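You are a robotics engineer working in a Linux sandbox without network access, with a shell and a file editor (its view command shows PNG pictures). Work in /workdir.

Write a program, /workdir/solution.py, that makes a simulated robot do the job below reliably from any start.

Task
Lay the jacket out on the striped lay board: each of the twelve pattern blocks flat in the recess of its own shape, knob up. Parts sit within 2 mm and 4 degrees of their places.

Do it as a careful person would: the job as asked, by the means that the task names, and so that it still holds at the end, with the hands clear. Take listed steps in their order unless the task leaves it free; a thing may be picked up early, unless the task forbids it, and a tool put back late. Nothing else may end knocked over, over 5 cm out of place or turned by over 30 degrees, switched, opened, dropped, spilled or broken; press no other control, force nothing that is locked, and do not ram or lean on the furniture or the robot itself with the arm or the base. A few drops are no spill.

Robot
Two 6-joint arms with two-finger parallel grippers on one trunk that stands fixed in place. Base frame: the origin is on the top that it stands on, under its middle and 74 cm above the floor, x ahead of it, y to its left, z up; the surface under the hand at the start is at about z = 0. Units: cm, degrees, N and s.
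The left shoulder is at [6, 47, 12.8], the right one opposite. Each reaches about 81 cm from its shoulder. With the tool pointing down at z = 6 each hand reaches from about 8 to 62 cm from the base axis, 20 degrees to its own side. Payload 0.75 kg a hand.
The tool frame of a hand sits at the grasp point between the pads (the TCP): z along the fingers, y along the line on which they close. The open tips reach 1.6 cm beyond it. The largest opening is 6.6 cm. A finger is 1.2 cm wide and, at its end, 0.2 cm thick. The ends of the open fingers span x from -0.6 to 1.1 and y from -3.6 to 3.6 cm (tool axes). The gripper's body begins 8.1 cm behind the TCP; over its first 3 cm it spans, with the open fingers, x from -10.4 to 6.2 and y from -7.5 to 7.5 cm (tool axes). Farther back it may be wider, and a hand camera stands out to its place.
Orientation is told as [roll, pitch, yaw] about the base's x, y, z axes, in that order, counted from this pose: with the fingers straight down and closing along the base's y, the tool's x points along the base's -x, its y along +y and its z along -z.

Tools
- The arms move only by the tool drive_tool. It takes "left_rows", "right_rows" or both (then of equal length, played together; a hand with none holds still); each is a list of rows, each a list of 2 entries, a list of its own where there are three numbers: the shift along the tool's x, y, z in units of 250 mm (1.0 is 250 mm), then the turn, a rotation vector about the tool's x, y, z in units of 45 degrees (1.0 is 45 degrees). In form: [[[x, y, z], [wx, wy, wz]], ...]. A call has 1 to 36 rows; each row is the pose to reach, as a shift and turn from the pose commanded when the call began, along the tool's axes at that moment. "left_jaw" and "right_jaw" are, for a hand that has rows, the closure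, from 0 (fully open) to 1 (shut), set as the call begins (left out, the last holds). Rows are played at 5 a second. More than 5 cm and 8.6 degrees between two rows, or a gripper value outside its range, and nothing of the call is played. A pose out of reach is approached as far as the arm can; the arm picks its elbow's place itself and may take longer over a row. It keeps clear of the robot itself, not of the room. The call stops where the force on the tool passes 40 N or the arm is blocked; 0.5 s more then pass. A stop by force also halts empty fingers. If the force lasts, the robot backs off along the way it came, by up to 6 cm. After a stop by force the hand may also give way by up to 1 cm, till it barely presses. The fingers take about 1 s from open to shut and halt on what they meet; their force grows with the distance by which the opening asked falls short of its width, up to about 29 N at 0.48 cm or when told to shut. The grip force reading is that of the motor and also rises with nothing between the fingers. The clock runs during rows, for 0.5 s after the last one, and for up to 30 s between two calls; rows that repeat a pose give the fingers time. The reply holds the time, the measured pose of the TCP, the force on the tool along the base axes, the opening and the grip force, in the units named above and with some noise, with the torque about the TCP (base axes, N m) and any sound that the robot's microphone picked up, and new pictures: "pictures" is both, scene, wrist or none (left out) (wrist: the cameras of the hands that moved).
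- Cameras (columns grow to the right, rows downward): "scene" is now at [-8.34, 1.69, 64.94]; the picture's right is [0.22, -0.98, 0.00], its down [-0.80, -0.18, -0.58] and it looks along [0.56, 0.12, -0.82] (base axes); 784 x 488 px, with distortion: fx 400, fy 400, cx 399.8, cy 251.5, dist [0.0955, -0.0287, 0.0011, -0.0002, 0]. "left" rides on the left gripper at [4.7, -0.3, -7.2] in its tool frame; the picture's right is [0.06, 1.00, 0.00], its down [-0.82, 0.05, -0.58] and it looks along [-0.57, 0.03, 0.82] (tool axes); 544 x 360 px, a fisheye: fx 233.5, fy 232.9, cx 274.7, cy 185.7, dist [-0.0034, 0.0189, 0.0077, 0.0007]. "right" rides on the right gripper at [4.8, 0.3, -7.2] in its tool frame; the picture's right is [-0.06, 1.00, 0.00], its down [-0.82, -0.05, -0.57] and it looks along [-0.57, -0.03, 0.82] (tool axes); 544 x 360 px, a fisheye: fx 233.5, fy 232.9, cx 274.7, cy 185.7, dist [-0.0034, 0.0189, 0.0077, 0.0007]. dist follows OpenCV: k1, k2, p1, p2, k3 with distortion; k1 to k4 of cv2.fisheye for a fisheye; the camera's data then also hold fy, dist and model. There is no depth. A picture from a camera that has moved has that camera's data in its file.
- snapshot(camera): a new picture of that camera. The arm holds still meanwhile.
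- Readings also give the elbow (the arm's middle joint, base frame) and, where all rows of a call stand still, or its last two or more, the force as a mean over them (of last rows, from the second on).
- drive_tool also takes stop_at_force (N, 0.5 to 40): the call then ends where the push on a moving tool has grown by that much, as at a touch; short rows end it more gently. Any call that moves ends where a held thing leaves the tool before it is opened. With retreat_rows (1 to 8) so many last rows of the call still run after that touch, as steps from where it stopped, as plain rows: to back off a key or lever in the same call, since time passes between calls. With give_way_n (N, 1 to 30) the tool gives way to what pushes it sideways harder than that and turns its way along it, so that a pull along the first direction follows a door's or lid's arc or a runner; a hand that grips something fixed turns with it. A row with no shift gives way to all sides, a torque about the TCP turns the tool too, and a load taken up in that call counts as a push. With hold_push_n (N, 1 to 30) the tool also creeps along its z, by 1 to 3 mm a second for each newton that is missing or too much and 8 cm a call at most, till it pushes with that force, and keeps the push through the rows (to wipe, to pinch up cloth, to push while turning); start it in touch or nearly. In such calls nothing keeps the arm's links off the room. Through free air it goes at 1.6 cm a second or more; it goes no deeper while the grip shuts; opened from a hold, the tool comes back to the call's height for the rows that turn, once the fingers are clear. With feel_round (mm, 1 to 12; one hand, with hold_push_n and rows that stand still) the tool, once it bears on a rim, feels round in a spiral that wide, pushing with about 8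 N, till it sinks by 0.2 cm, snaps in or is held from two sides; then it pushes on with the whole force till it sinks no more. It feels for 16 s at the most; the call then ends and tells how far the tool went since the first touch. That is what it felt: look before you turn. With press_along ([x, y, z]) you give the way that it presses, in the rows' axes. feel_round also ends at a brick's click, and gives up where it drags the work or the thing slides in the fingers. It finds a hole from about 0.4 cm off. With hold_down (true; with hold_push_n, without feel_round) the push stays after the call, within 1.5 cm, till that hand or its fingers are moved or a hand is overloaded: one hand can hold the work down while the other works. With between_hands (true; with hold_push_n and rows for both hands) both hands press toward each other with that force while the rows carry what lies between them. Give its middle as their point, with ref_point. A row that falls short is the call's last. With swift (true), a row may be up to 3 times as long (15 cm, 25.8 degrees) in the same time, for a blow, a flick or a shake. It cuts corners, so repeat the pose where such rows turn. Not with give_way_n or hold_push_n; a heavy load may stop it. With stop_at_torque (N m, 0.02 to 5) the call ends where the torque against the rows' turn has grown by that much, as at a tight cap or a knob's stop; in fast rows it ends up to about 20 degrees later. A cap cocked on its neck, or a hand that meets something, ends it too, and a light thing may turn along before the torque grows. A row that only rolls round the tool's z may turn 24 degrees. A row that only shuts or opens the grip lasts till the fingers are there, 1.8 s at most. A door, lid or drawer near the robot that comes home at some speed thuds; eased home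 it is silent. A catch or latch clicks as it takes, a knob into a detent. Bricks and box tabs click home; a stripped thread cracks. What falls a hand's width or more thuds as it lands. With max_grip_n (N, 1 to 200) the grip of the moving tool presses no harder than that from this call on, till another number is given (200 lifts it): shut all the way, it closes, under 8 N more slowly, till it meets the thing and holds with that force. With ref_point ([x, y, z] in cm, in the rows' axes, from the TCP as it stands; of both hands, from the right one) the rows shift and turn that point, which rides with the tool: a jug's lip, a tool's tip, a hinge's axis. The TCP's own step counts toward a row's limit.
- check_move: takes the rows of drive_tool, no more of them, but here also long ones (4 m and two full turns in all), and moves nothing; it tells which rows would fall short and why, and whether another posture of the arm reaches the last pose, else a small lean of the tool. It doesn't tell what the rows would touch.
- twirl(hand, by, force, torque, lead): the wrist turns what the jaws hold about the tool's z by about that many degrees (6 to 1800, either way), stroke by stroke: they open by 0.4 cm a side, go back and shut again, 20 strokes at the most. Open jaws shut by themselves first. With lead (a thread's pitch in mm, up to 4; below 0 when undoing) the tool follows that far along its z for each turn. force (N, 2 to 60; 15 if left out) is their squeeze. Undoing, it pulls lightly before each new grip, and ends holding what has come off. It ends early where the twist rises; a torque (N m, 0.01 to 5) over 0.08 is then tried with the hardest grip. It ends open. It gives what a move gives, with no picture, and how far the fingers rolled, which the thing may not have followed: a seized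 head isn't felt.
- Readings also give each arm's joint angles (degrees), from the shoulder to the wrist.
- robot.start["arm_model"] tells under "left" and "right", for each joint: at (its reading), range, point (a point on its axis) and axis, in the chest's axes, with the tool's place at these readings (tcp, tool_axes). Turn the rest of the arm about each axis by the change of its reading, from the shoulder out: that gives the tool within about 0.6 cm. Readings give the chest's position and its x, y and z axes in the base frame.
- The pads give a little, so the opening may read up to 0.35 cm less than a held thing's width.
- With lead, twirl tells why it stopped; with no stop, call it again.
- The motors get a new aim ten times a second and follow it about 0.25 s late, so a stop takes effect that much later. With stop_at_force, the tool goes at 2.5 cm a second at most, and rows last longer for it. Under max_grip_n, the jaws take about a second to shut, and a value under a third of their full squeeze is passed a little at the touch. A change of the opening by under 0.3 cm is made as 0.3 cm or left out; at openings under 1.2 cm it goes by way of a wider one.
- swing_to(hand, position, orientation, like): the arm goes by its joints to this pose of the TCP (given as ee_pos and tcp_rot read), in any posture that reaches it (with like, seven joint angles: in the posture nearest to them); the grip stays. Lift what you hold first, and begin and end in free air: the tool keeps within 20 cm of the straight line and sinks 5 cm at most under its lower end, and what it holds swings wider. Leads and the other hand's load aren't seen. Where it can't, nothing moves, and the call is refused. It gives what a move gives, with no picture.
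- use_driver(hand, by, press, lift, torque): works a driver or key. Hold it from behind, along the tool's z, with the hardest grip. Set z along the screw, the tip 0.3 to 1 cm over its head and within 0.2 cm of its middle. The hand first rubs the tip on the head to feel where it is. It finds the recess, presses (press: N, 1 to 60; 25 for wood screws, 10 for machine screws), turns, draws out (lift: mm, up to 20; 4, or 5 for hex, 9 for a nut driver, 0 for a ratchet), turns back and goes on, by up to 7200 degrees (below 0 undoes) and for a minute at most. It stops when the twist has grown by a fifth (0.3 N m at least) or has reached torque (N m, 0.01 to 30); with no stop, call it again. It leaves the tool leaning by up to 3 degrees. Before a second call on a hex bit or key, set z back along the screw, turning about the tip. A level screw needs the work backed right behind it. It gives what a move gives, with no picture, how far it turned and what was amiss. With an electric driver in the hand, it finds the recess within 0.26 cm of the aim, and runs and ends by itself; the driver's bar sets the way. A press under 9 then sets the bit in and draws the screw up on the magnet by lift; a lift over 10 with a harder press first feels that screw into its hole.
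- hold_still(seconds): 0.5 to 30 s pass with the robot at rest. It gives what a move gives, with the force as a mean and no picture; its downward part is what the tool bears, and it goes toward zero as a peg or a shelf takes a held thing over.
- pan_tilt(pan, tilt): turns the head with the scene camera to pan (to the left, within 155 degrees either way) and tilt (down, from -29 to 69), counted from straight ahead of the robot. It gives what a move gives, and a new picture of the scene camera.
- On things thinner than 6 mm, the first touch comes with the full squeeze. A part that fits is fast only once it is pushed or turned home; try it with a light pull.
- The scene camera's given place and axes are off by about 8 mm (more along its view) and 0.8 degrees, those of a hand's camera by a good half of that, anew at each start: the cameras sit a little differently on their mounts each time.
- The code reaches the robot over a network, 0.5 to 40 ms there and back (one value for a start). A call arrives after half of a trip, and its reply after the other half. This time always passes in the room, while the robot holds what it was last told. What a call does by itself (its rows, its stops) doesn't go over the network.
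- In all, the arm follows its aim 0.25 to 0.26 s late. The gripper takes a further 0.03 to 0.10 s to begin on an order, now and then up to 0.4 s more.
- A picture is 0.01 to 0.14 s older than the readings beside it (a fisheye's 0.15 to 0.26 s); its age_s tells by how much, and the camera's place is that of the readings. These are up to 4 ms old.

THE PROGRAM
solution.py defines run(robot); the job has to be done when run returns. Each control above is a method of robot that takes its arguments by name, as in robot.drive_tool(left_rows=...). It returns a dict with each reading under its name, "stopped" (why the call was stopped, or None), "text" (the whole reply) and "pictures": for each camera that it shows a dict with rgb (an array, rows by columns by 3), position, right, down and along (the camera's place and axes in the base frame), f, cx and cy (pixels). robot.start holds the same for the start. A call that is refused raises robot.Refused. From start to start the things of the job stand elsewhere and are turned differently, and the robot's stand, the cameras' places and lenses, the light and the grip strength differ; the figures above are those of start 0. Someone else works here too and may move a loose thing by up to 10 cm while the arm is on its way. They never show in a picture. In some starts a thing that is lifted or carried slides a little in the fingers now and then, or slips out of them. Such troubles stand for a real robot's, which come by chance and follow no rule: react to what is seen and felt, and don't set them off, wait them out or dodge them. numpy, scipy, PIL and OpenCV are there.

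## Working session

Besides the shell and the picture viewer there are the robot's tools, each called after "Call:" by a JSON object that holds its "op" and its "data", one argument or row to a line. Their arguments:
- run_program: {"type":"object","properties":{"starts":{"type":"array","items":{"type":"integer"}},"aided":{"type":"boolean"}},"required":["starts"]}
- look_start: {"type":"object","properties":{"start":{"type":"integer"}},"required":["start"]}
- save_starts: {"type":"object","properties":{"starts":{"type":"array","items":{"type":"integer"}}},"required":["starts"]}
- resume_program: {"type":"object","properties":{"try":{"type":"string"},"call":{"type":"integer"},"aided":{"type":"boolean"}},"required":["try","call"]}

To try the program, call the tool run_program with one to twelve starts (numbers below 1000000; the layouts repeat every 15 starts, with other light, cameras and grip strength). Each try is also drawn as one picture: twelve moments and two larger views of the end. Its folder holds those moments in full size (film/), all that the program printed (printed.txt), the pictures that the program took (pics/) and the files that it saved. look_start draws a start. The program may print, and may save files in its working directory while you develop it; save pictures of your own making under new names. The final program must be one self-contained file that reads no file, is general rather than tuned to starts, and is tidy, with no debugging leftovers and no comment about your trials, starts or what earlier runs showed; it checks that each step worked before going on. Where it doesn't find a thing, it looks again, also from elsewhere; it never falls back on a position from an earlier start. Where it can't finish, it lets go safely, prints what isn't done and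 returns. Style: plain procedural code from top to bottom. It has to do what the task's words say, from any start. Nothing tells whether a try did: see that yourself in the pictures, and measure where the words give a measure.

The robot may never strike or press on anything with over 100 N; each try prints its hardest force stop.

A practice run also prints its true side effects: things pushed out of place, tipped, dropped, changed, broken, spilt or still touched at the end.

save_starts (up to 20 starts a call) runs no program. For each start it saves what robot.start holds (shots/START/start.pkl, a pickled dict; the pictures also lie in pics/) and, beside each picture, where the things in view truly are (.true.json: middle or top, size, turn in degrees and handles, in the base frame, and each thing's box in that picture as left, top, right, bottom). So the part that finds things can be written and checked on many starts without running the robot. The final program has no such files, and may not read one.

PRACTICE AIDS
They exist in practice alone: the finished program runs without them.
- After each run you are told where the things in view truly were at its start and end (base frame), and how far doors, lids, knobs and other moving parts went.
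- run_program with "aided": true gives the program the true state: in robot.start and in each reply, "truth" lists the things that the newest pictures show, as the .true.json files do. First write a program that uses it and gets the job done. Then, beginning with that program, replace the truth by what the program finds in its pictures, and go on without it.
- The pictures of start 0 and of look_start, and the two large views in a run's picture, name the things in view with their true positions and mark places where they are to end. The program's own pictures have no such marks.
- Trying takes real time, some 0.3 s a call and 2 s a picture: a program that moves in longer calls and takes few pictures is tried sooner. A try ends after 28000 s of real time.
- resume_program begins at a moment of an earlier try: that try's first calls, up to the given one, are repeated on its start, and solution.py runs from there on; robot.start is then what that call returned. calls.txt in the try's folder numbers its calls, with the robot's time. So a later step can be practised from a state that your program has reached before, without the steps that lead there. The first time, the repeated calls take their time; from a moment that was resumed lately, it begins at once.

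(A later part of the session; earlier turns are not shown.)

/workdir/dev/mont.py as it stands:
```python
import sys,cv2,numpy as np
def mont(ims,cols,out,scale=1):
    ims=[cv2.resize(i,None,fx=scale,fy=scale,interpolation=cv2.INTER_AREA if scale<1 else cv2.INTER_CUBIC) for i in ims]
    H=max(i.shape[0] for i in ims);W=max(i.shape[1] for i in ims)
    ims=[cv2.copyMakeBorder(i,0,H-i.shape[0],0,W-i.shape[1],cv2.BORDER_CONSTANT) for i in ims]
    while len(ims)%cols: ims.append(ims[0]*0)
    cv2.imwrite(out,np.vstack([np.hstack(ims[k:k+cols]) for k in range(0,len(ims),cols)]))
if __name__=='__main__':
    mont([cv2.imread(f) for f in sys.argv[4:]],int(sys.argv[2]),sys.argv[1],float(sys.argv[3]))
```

View /workdir/runs/022_start1029/film.png

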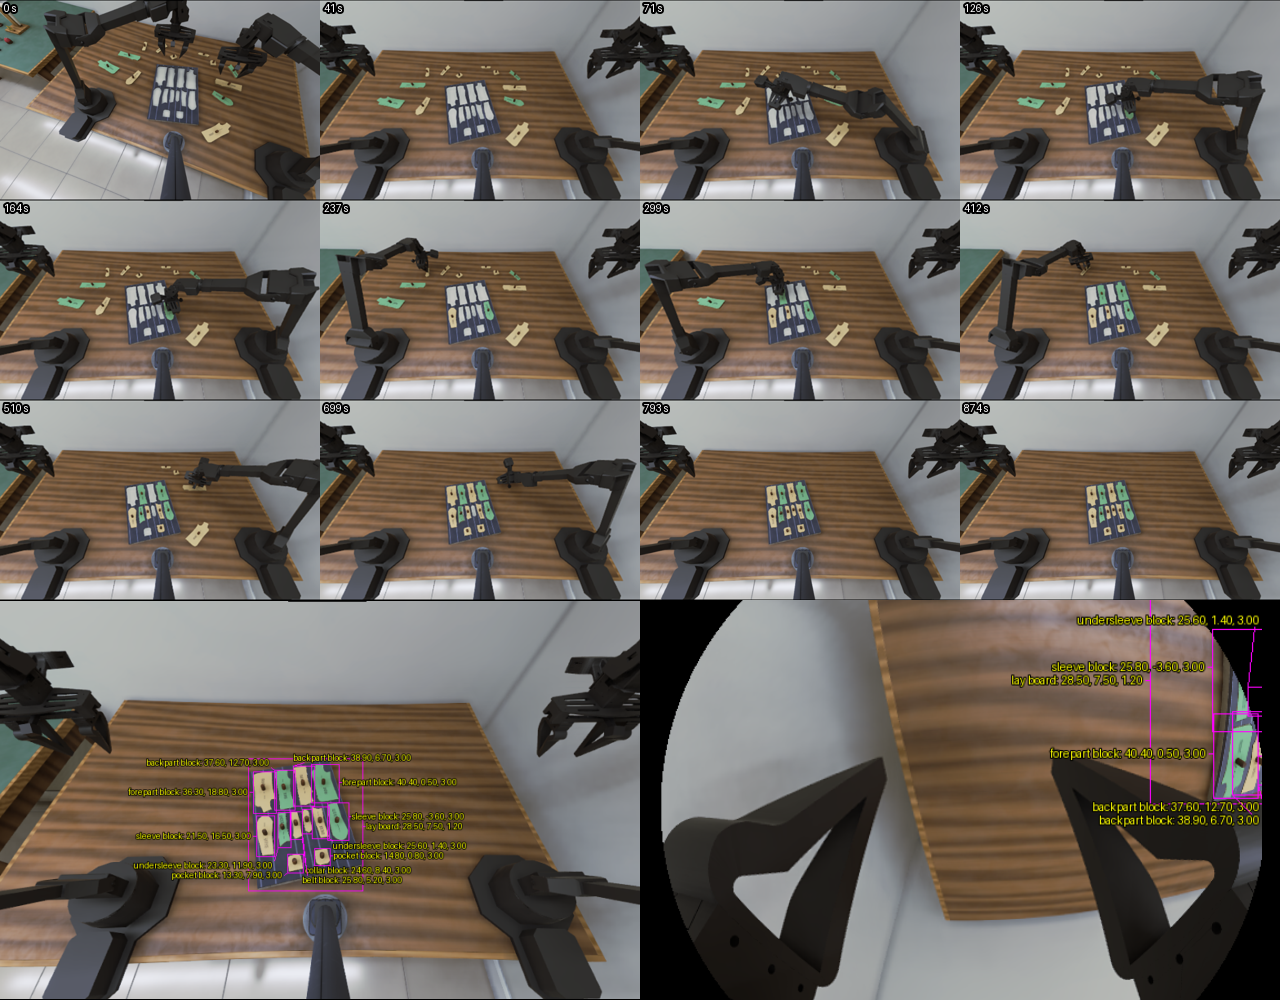

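```bash
cd /workdir && for s in 1027 1029; do echo == $s; ls runs/022_start$s/pics/*.png | xargs -n1 basename | tail -34 | tr '\n' ' '; echo; tail -62 runs/022_start$s/calls.txt | awk '{printf "%s:%s ", $1, $2}'; echo; done
P=runs/022_start1029/pics; python3 dev/mont.py /tmp/m1029.png 5 0.55 $(ls $P/*_left.png $P/*_right.png | sort | tail -27 | head -20)
P=runs/022_start1027/pics; python3 dev/mont.py /tmp/m1027.png 5 0.55 $(ls $P/*_left.png $P/*_right.png | sort | tail -27 | head -20)
```

```text
== 1027
434_right.png 437_right.png 440_right.png 442_right.png 444_right.png 447_right.png 449_right.png 451_right.png 453_right.png 456_left.png 458_left.png 460_left.png 462_left.png 464_scene.png 465_scene.png 466_scene.png 468_right.png 470_right.png 477_right.png 479_right.png 489_right.png 493_right.png 496_right.png 498_right.png 500_right.png 502_right.png 504_right.png 506_right.png 508_right.png 511_left.png 513_left.png 515_left.png 518_left.png 520_scene.png 
409:839.7 410:840.4 411:842.0 412:842.8 413:845.0 414:845.7 415:851.7 416:852.7 417:853.8 418:855.7 419:862.3 420:863.1 421:865.5 422:866.3 423:868.2 424:869.3 425:870.5 426:872.4 427:874.3 428:876.0 429:876.7 430:879.2 431:879.9 432:881.3 433:882.4 434:883.6 435:885.1 436:886.6 437:887.5 438:889.2 439:891.3 440:892.8 441:893.6 442:901.4 443:902.9 444:903.6 445:911.5 446:913.0 447:913.7 448:915.9 449:916.6 450:919.5 451:920.2 452:922.7 453:923.4 454:925.5 455:926.2 456:927.6 457:928.3 458:929.8 459:930.5 460:936.1 461:942.0 462:942.8 463:945.0 464:945.7 465:947.4 466:948.1 467:950.3 468:951.0 469:957.0 470:958.1 
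== 1029
395_right.png 398_right.png 407_right.png 409_right.png 411_right.png 413_right.png 415_right.png 417_right.png 420_left.png 422_left.png 425_left.png 427_left.png 429_left.png 431_left.png 433_left.png 435_scene.png 437_left.png 439_left.png 444_left.png 446_left.png 459_left.png 461_left.png 464_left.png 466_left.png 468_left.png 470_left.png 472_left.png 474_left.png 476_left.png 478_left.png 480_left.png 482_left.png 484_left.png 486_scene.png 
378:775.3 379:776.0 380:777.4 381:778.1 382:780.5 383:781.2 384:783.6 385:784.3 386:786.8 387:787.5 388:792.3 389:793.3 390:798.8 391:799.5 392:802.2 393:803.0 394:804.9 395:806.8 396:808.7 397:810.6 398:811.4 399:813.7 400:814.4 401:815.8 402:816.9 403:818.0 404:819.4 405:820.5 406:821.6 407:823.1 408:824.8 409:825.7 410:827.4 411:829.6 412:831.1 413:831.8 414:834.4 415:835.1 416:837.4 417:838.1 418:841.3 419:842.0 420:844.0 421:844.8 422:846.2 423:846.9 424:849.1 425:849.9 426:853.3 427:854.0 428:856.1 429:856.8 430:858.2 431:858.9 432:861.1 433:861.9 434:864.3 435:865.0 436:867.4 437:868.1 438:872.9 439:874.0 
```

View /tmp/m1029.png

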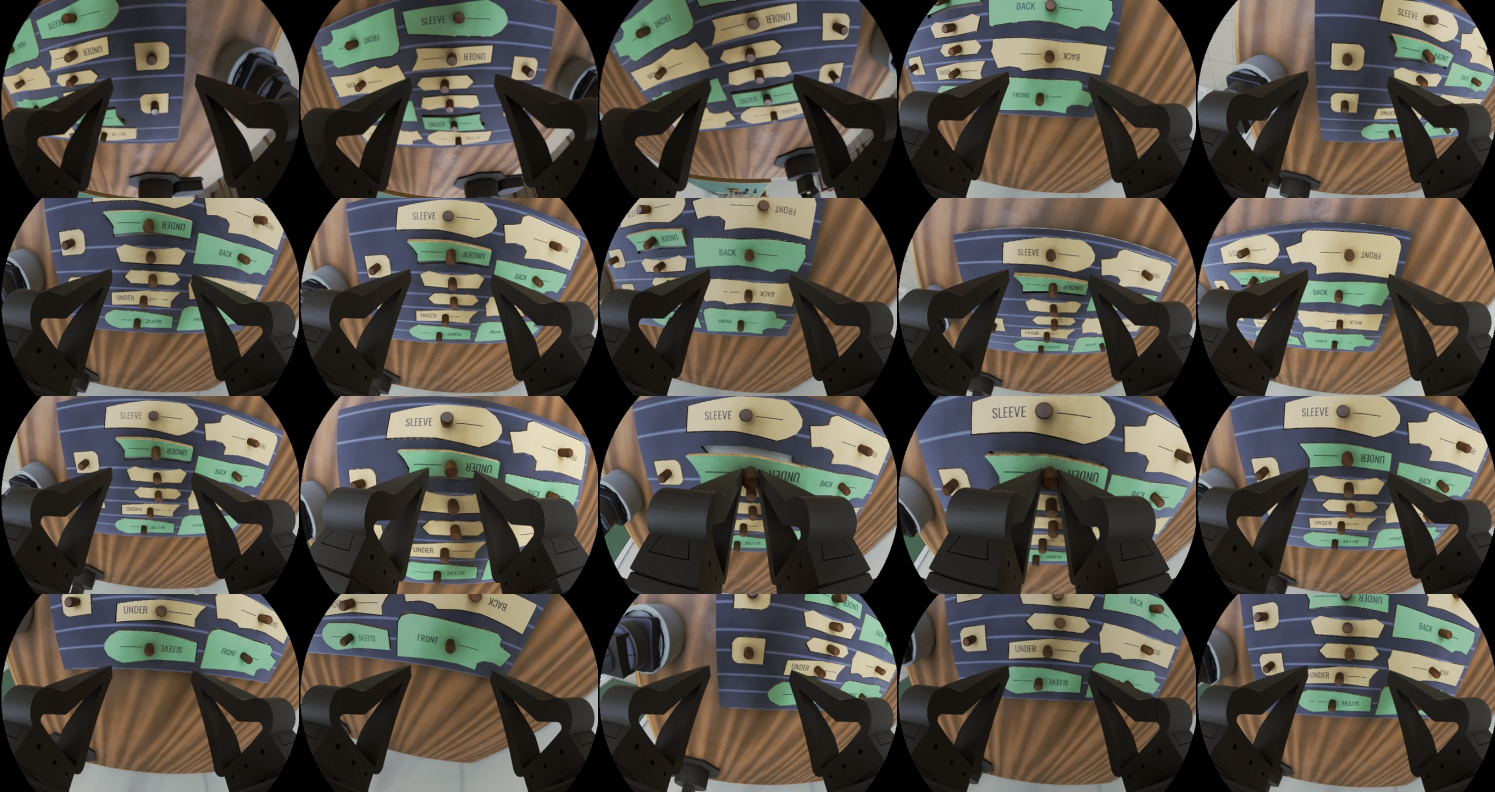

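View /tmp/m1027.png

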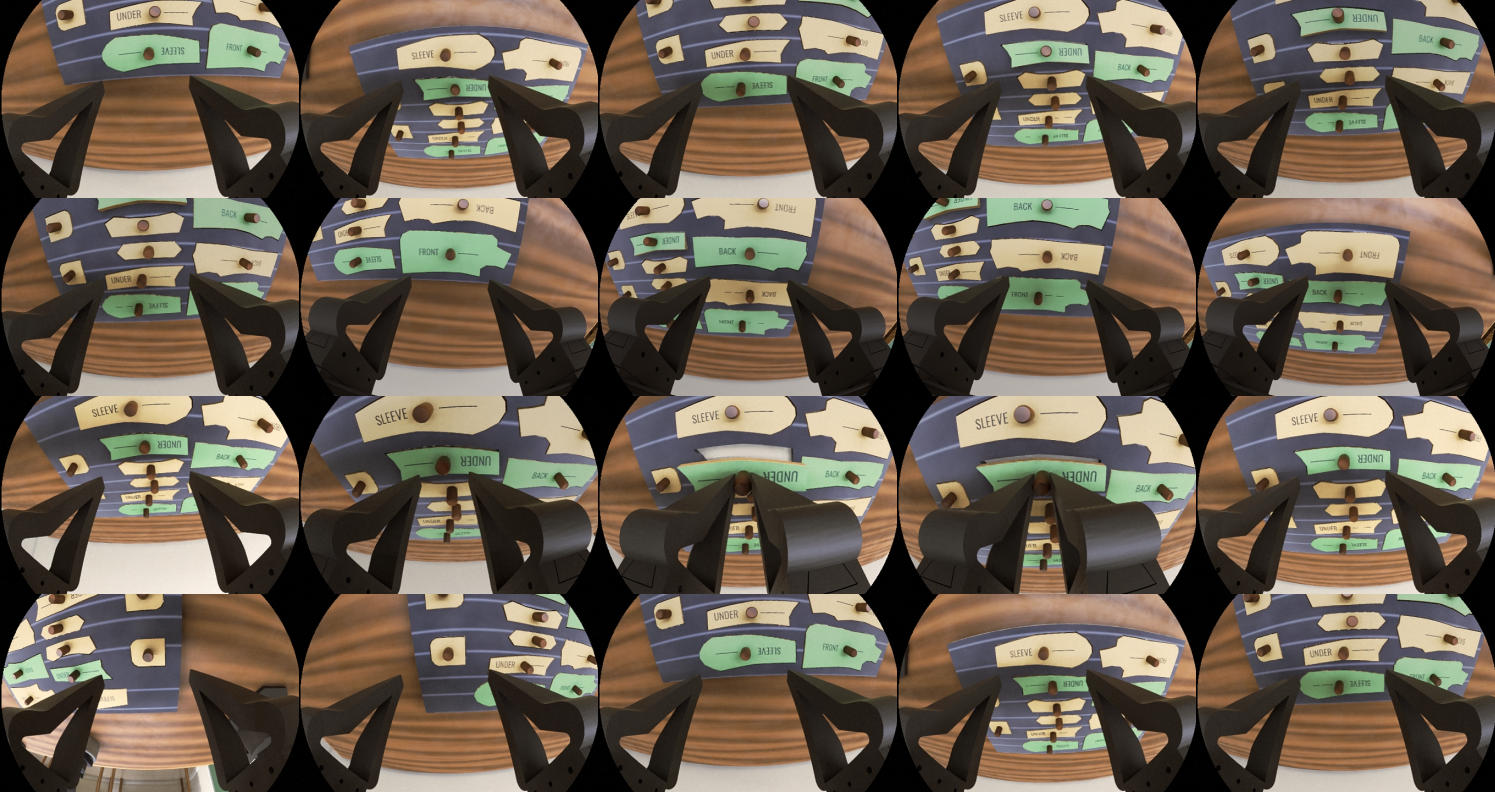

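```bash
cd /workdir && P=runs/022_start1027/pics; L=$(ls $P/*_left.png $P/*_right.png | sort); echo $L | tr ' ' '\n' | xargs -n1 basename | tr '\n' ' '; echo
cat > /tmp/lab.py <<'EOF'
import sys,cv2,glob,os
sys.path.insert(0,'/workdir/dev')
from mont import mont
P,a,b,out=sys.argv[1],int(sys.argv[2]),int(sys.argv[3]),sys.argv[4]
fs=[f for f in sorted(glob.glob(P+'/*.png')) if 'scene' not in f and a<=int(os.path.basename(f)[:3])<=b]
ims=[]
for f in fs:
    i=cv2.imread(f); cv2.putText(i,os.path.basename(f)[:5],(5,345),0,1.1,(0,255,255),2); ims.append(i)
mont(ims,7,out,0.42); print(len(ims))
EOF
python3 /tmp/lab.py $P 215 436 /tmp/a1027.png; python3 /tmp/lab.py runs/022_start1029/pics 60 300 /tmp/a1029.png
```

```text
000_left.png 000_right.png 005_left.png 008_left.png 011_left.png 015_left.png 018_left.png 022_right.png 025_right.png 028_right.png 032_right.png 035_right.png 041_right.png 043_right.png 050_right.png 052_right.png 065_right.png 068_right.png 070_right.png 074_right.png 076_right.png 078_right.png 084_right.png 090_right.png 102_right.png 104_right.png 106_right.png 113_right.png 117_right.png 130_right.png 132_right.png 135_right.png 141_right.png 144_right.png 153_right.png 156_left.png 159_left.png 164_left.png 170_left.png 181_left.png 185_left.png 187_left.png 194_left.png 198_left.png 211_left.png 214_left.png 224_left.png 226_left.png 229_left.png 234_left.png 239_left.png 254_left.png 259_right.png 261_right.png 267_right.png 274_right.png 284_right.png 287_right.png 289_right.png 297_right.png 302_right.png 313_right.png 315_right.png 317_right.png 323_right.png 327_right.png 341_right.png 346_left.png 348_left.png 364_right.png 366_right.png 375_right.png 378_right.png 390_right.png 394_left.png 396_left.png 414_right.png 416_right.png 421_right.png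 425_right.png 434_right.png 437_right.png 440_right.png 442_right.png 444_right.png 447_right.png 449_right.png 451_right.png 453_right.png 456_left.png 458_left.png 460_left.png 462_left.png 468_right.png 470_right.png 477_right.png 479_right.png 489_right.png 493_right.png 496_right.png 498_right.png 500_right.png 502_right.png 504_right.png 506_right.png 508_right.png 511_left.png 513_left.png 515_left.png 518_left.png 
35
43
```

View /tmp/a1027.png

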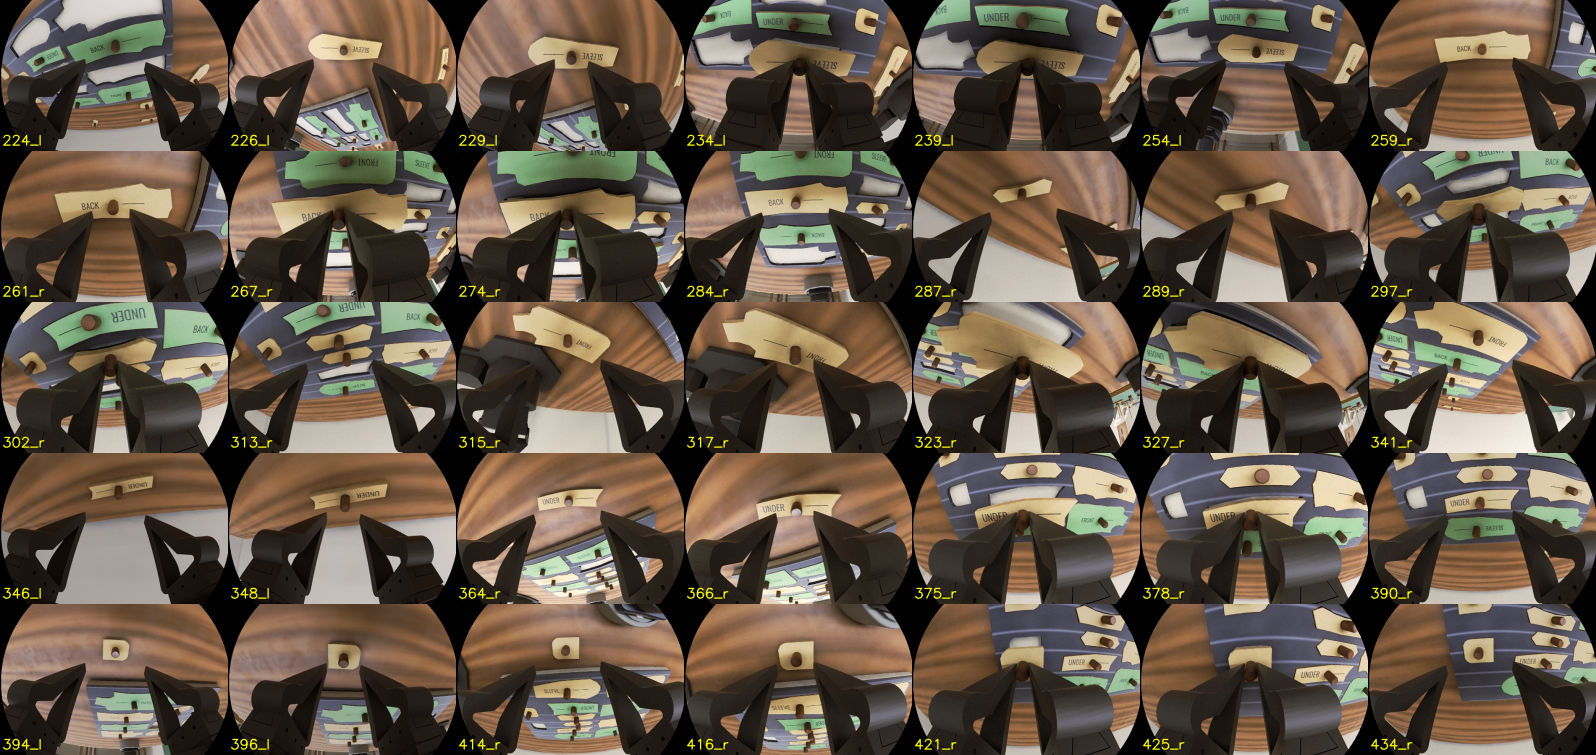

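View /tmp/a1029.png

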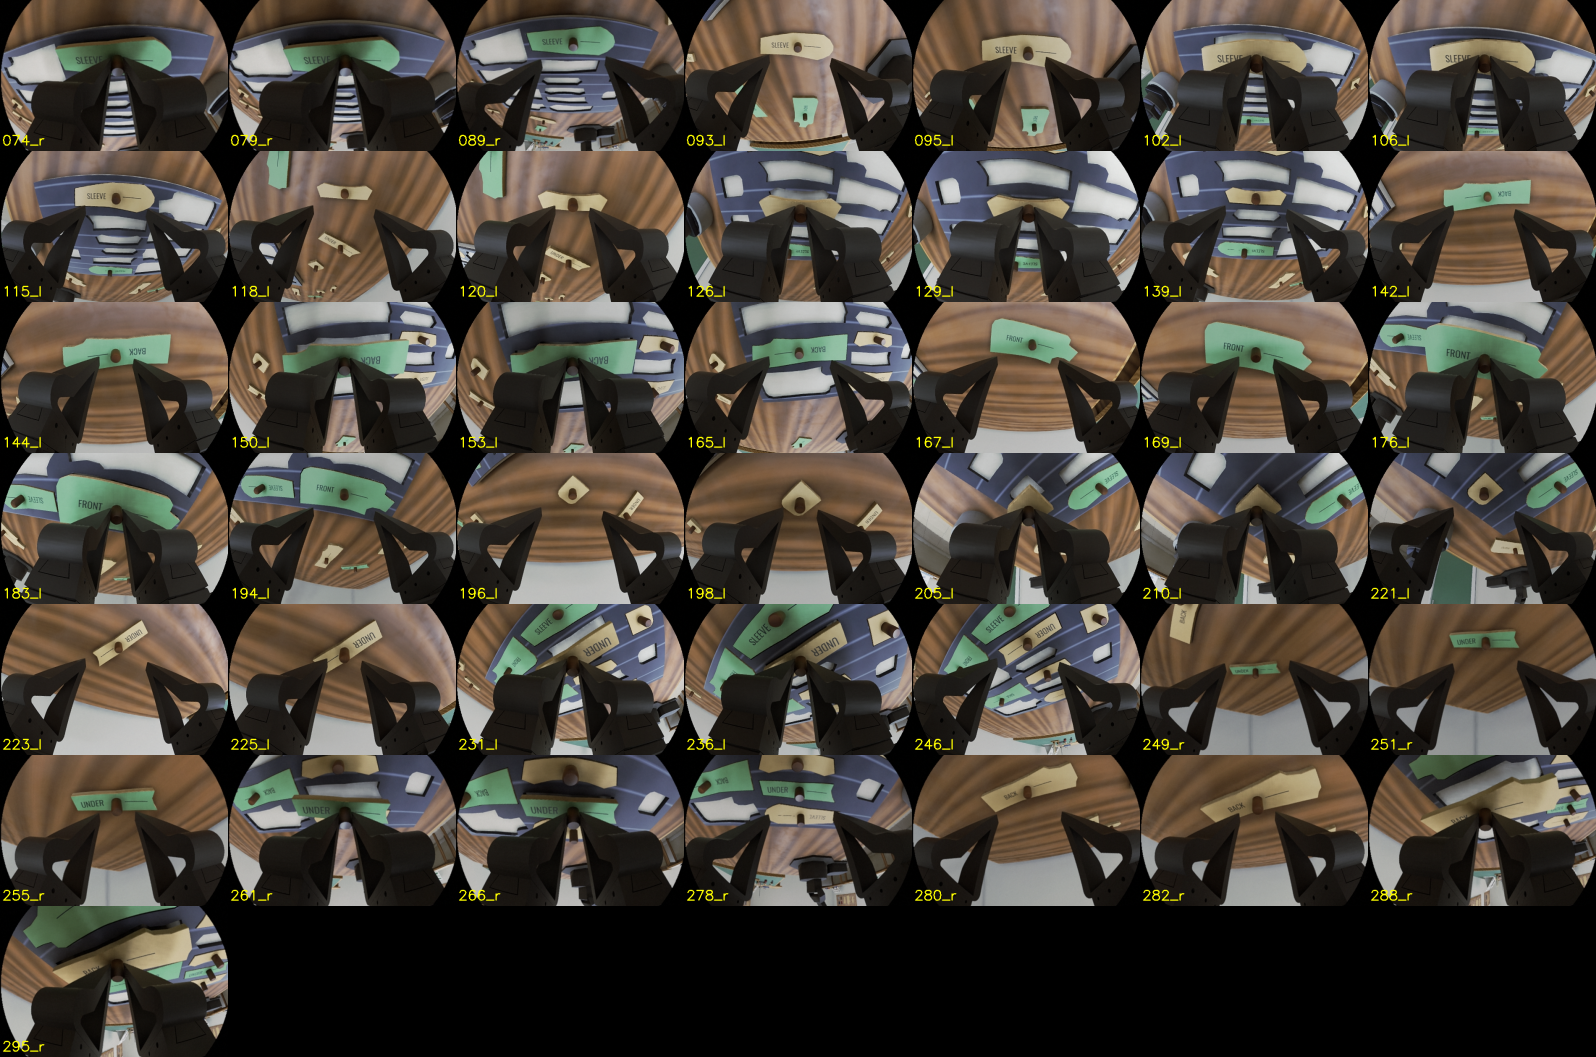

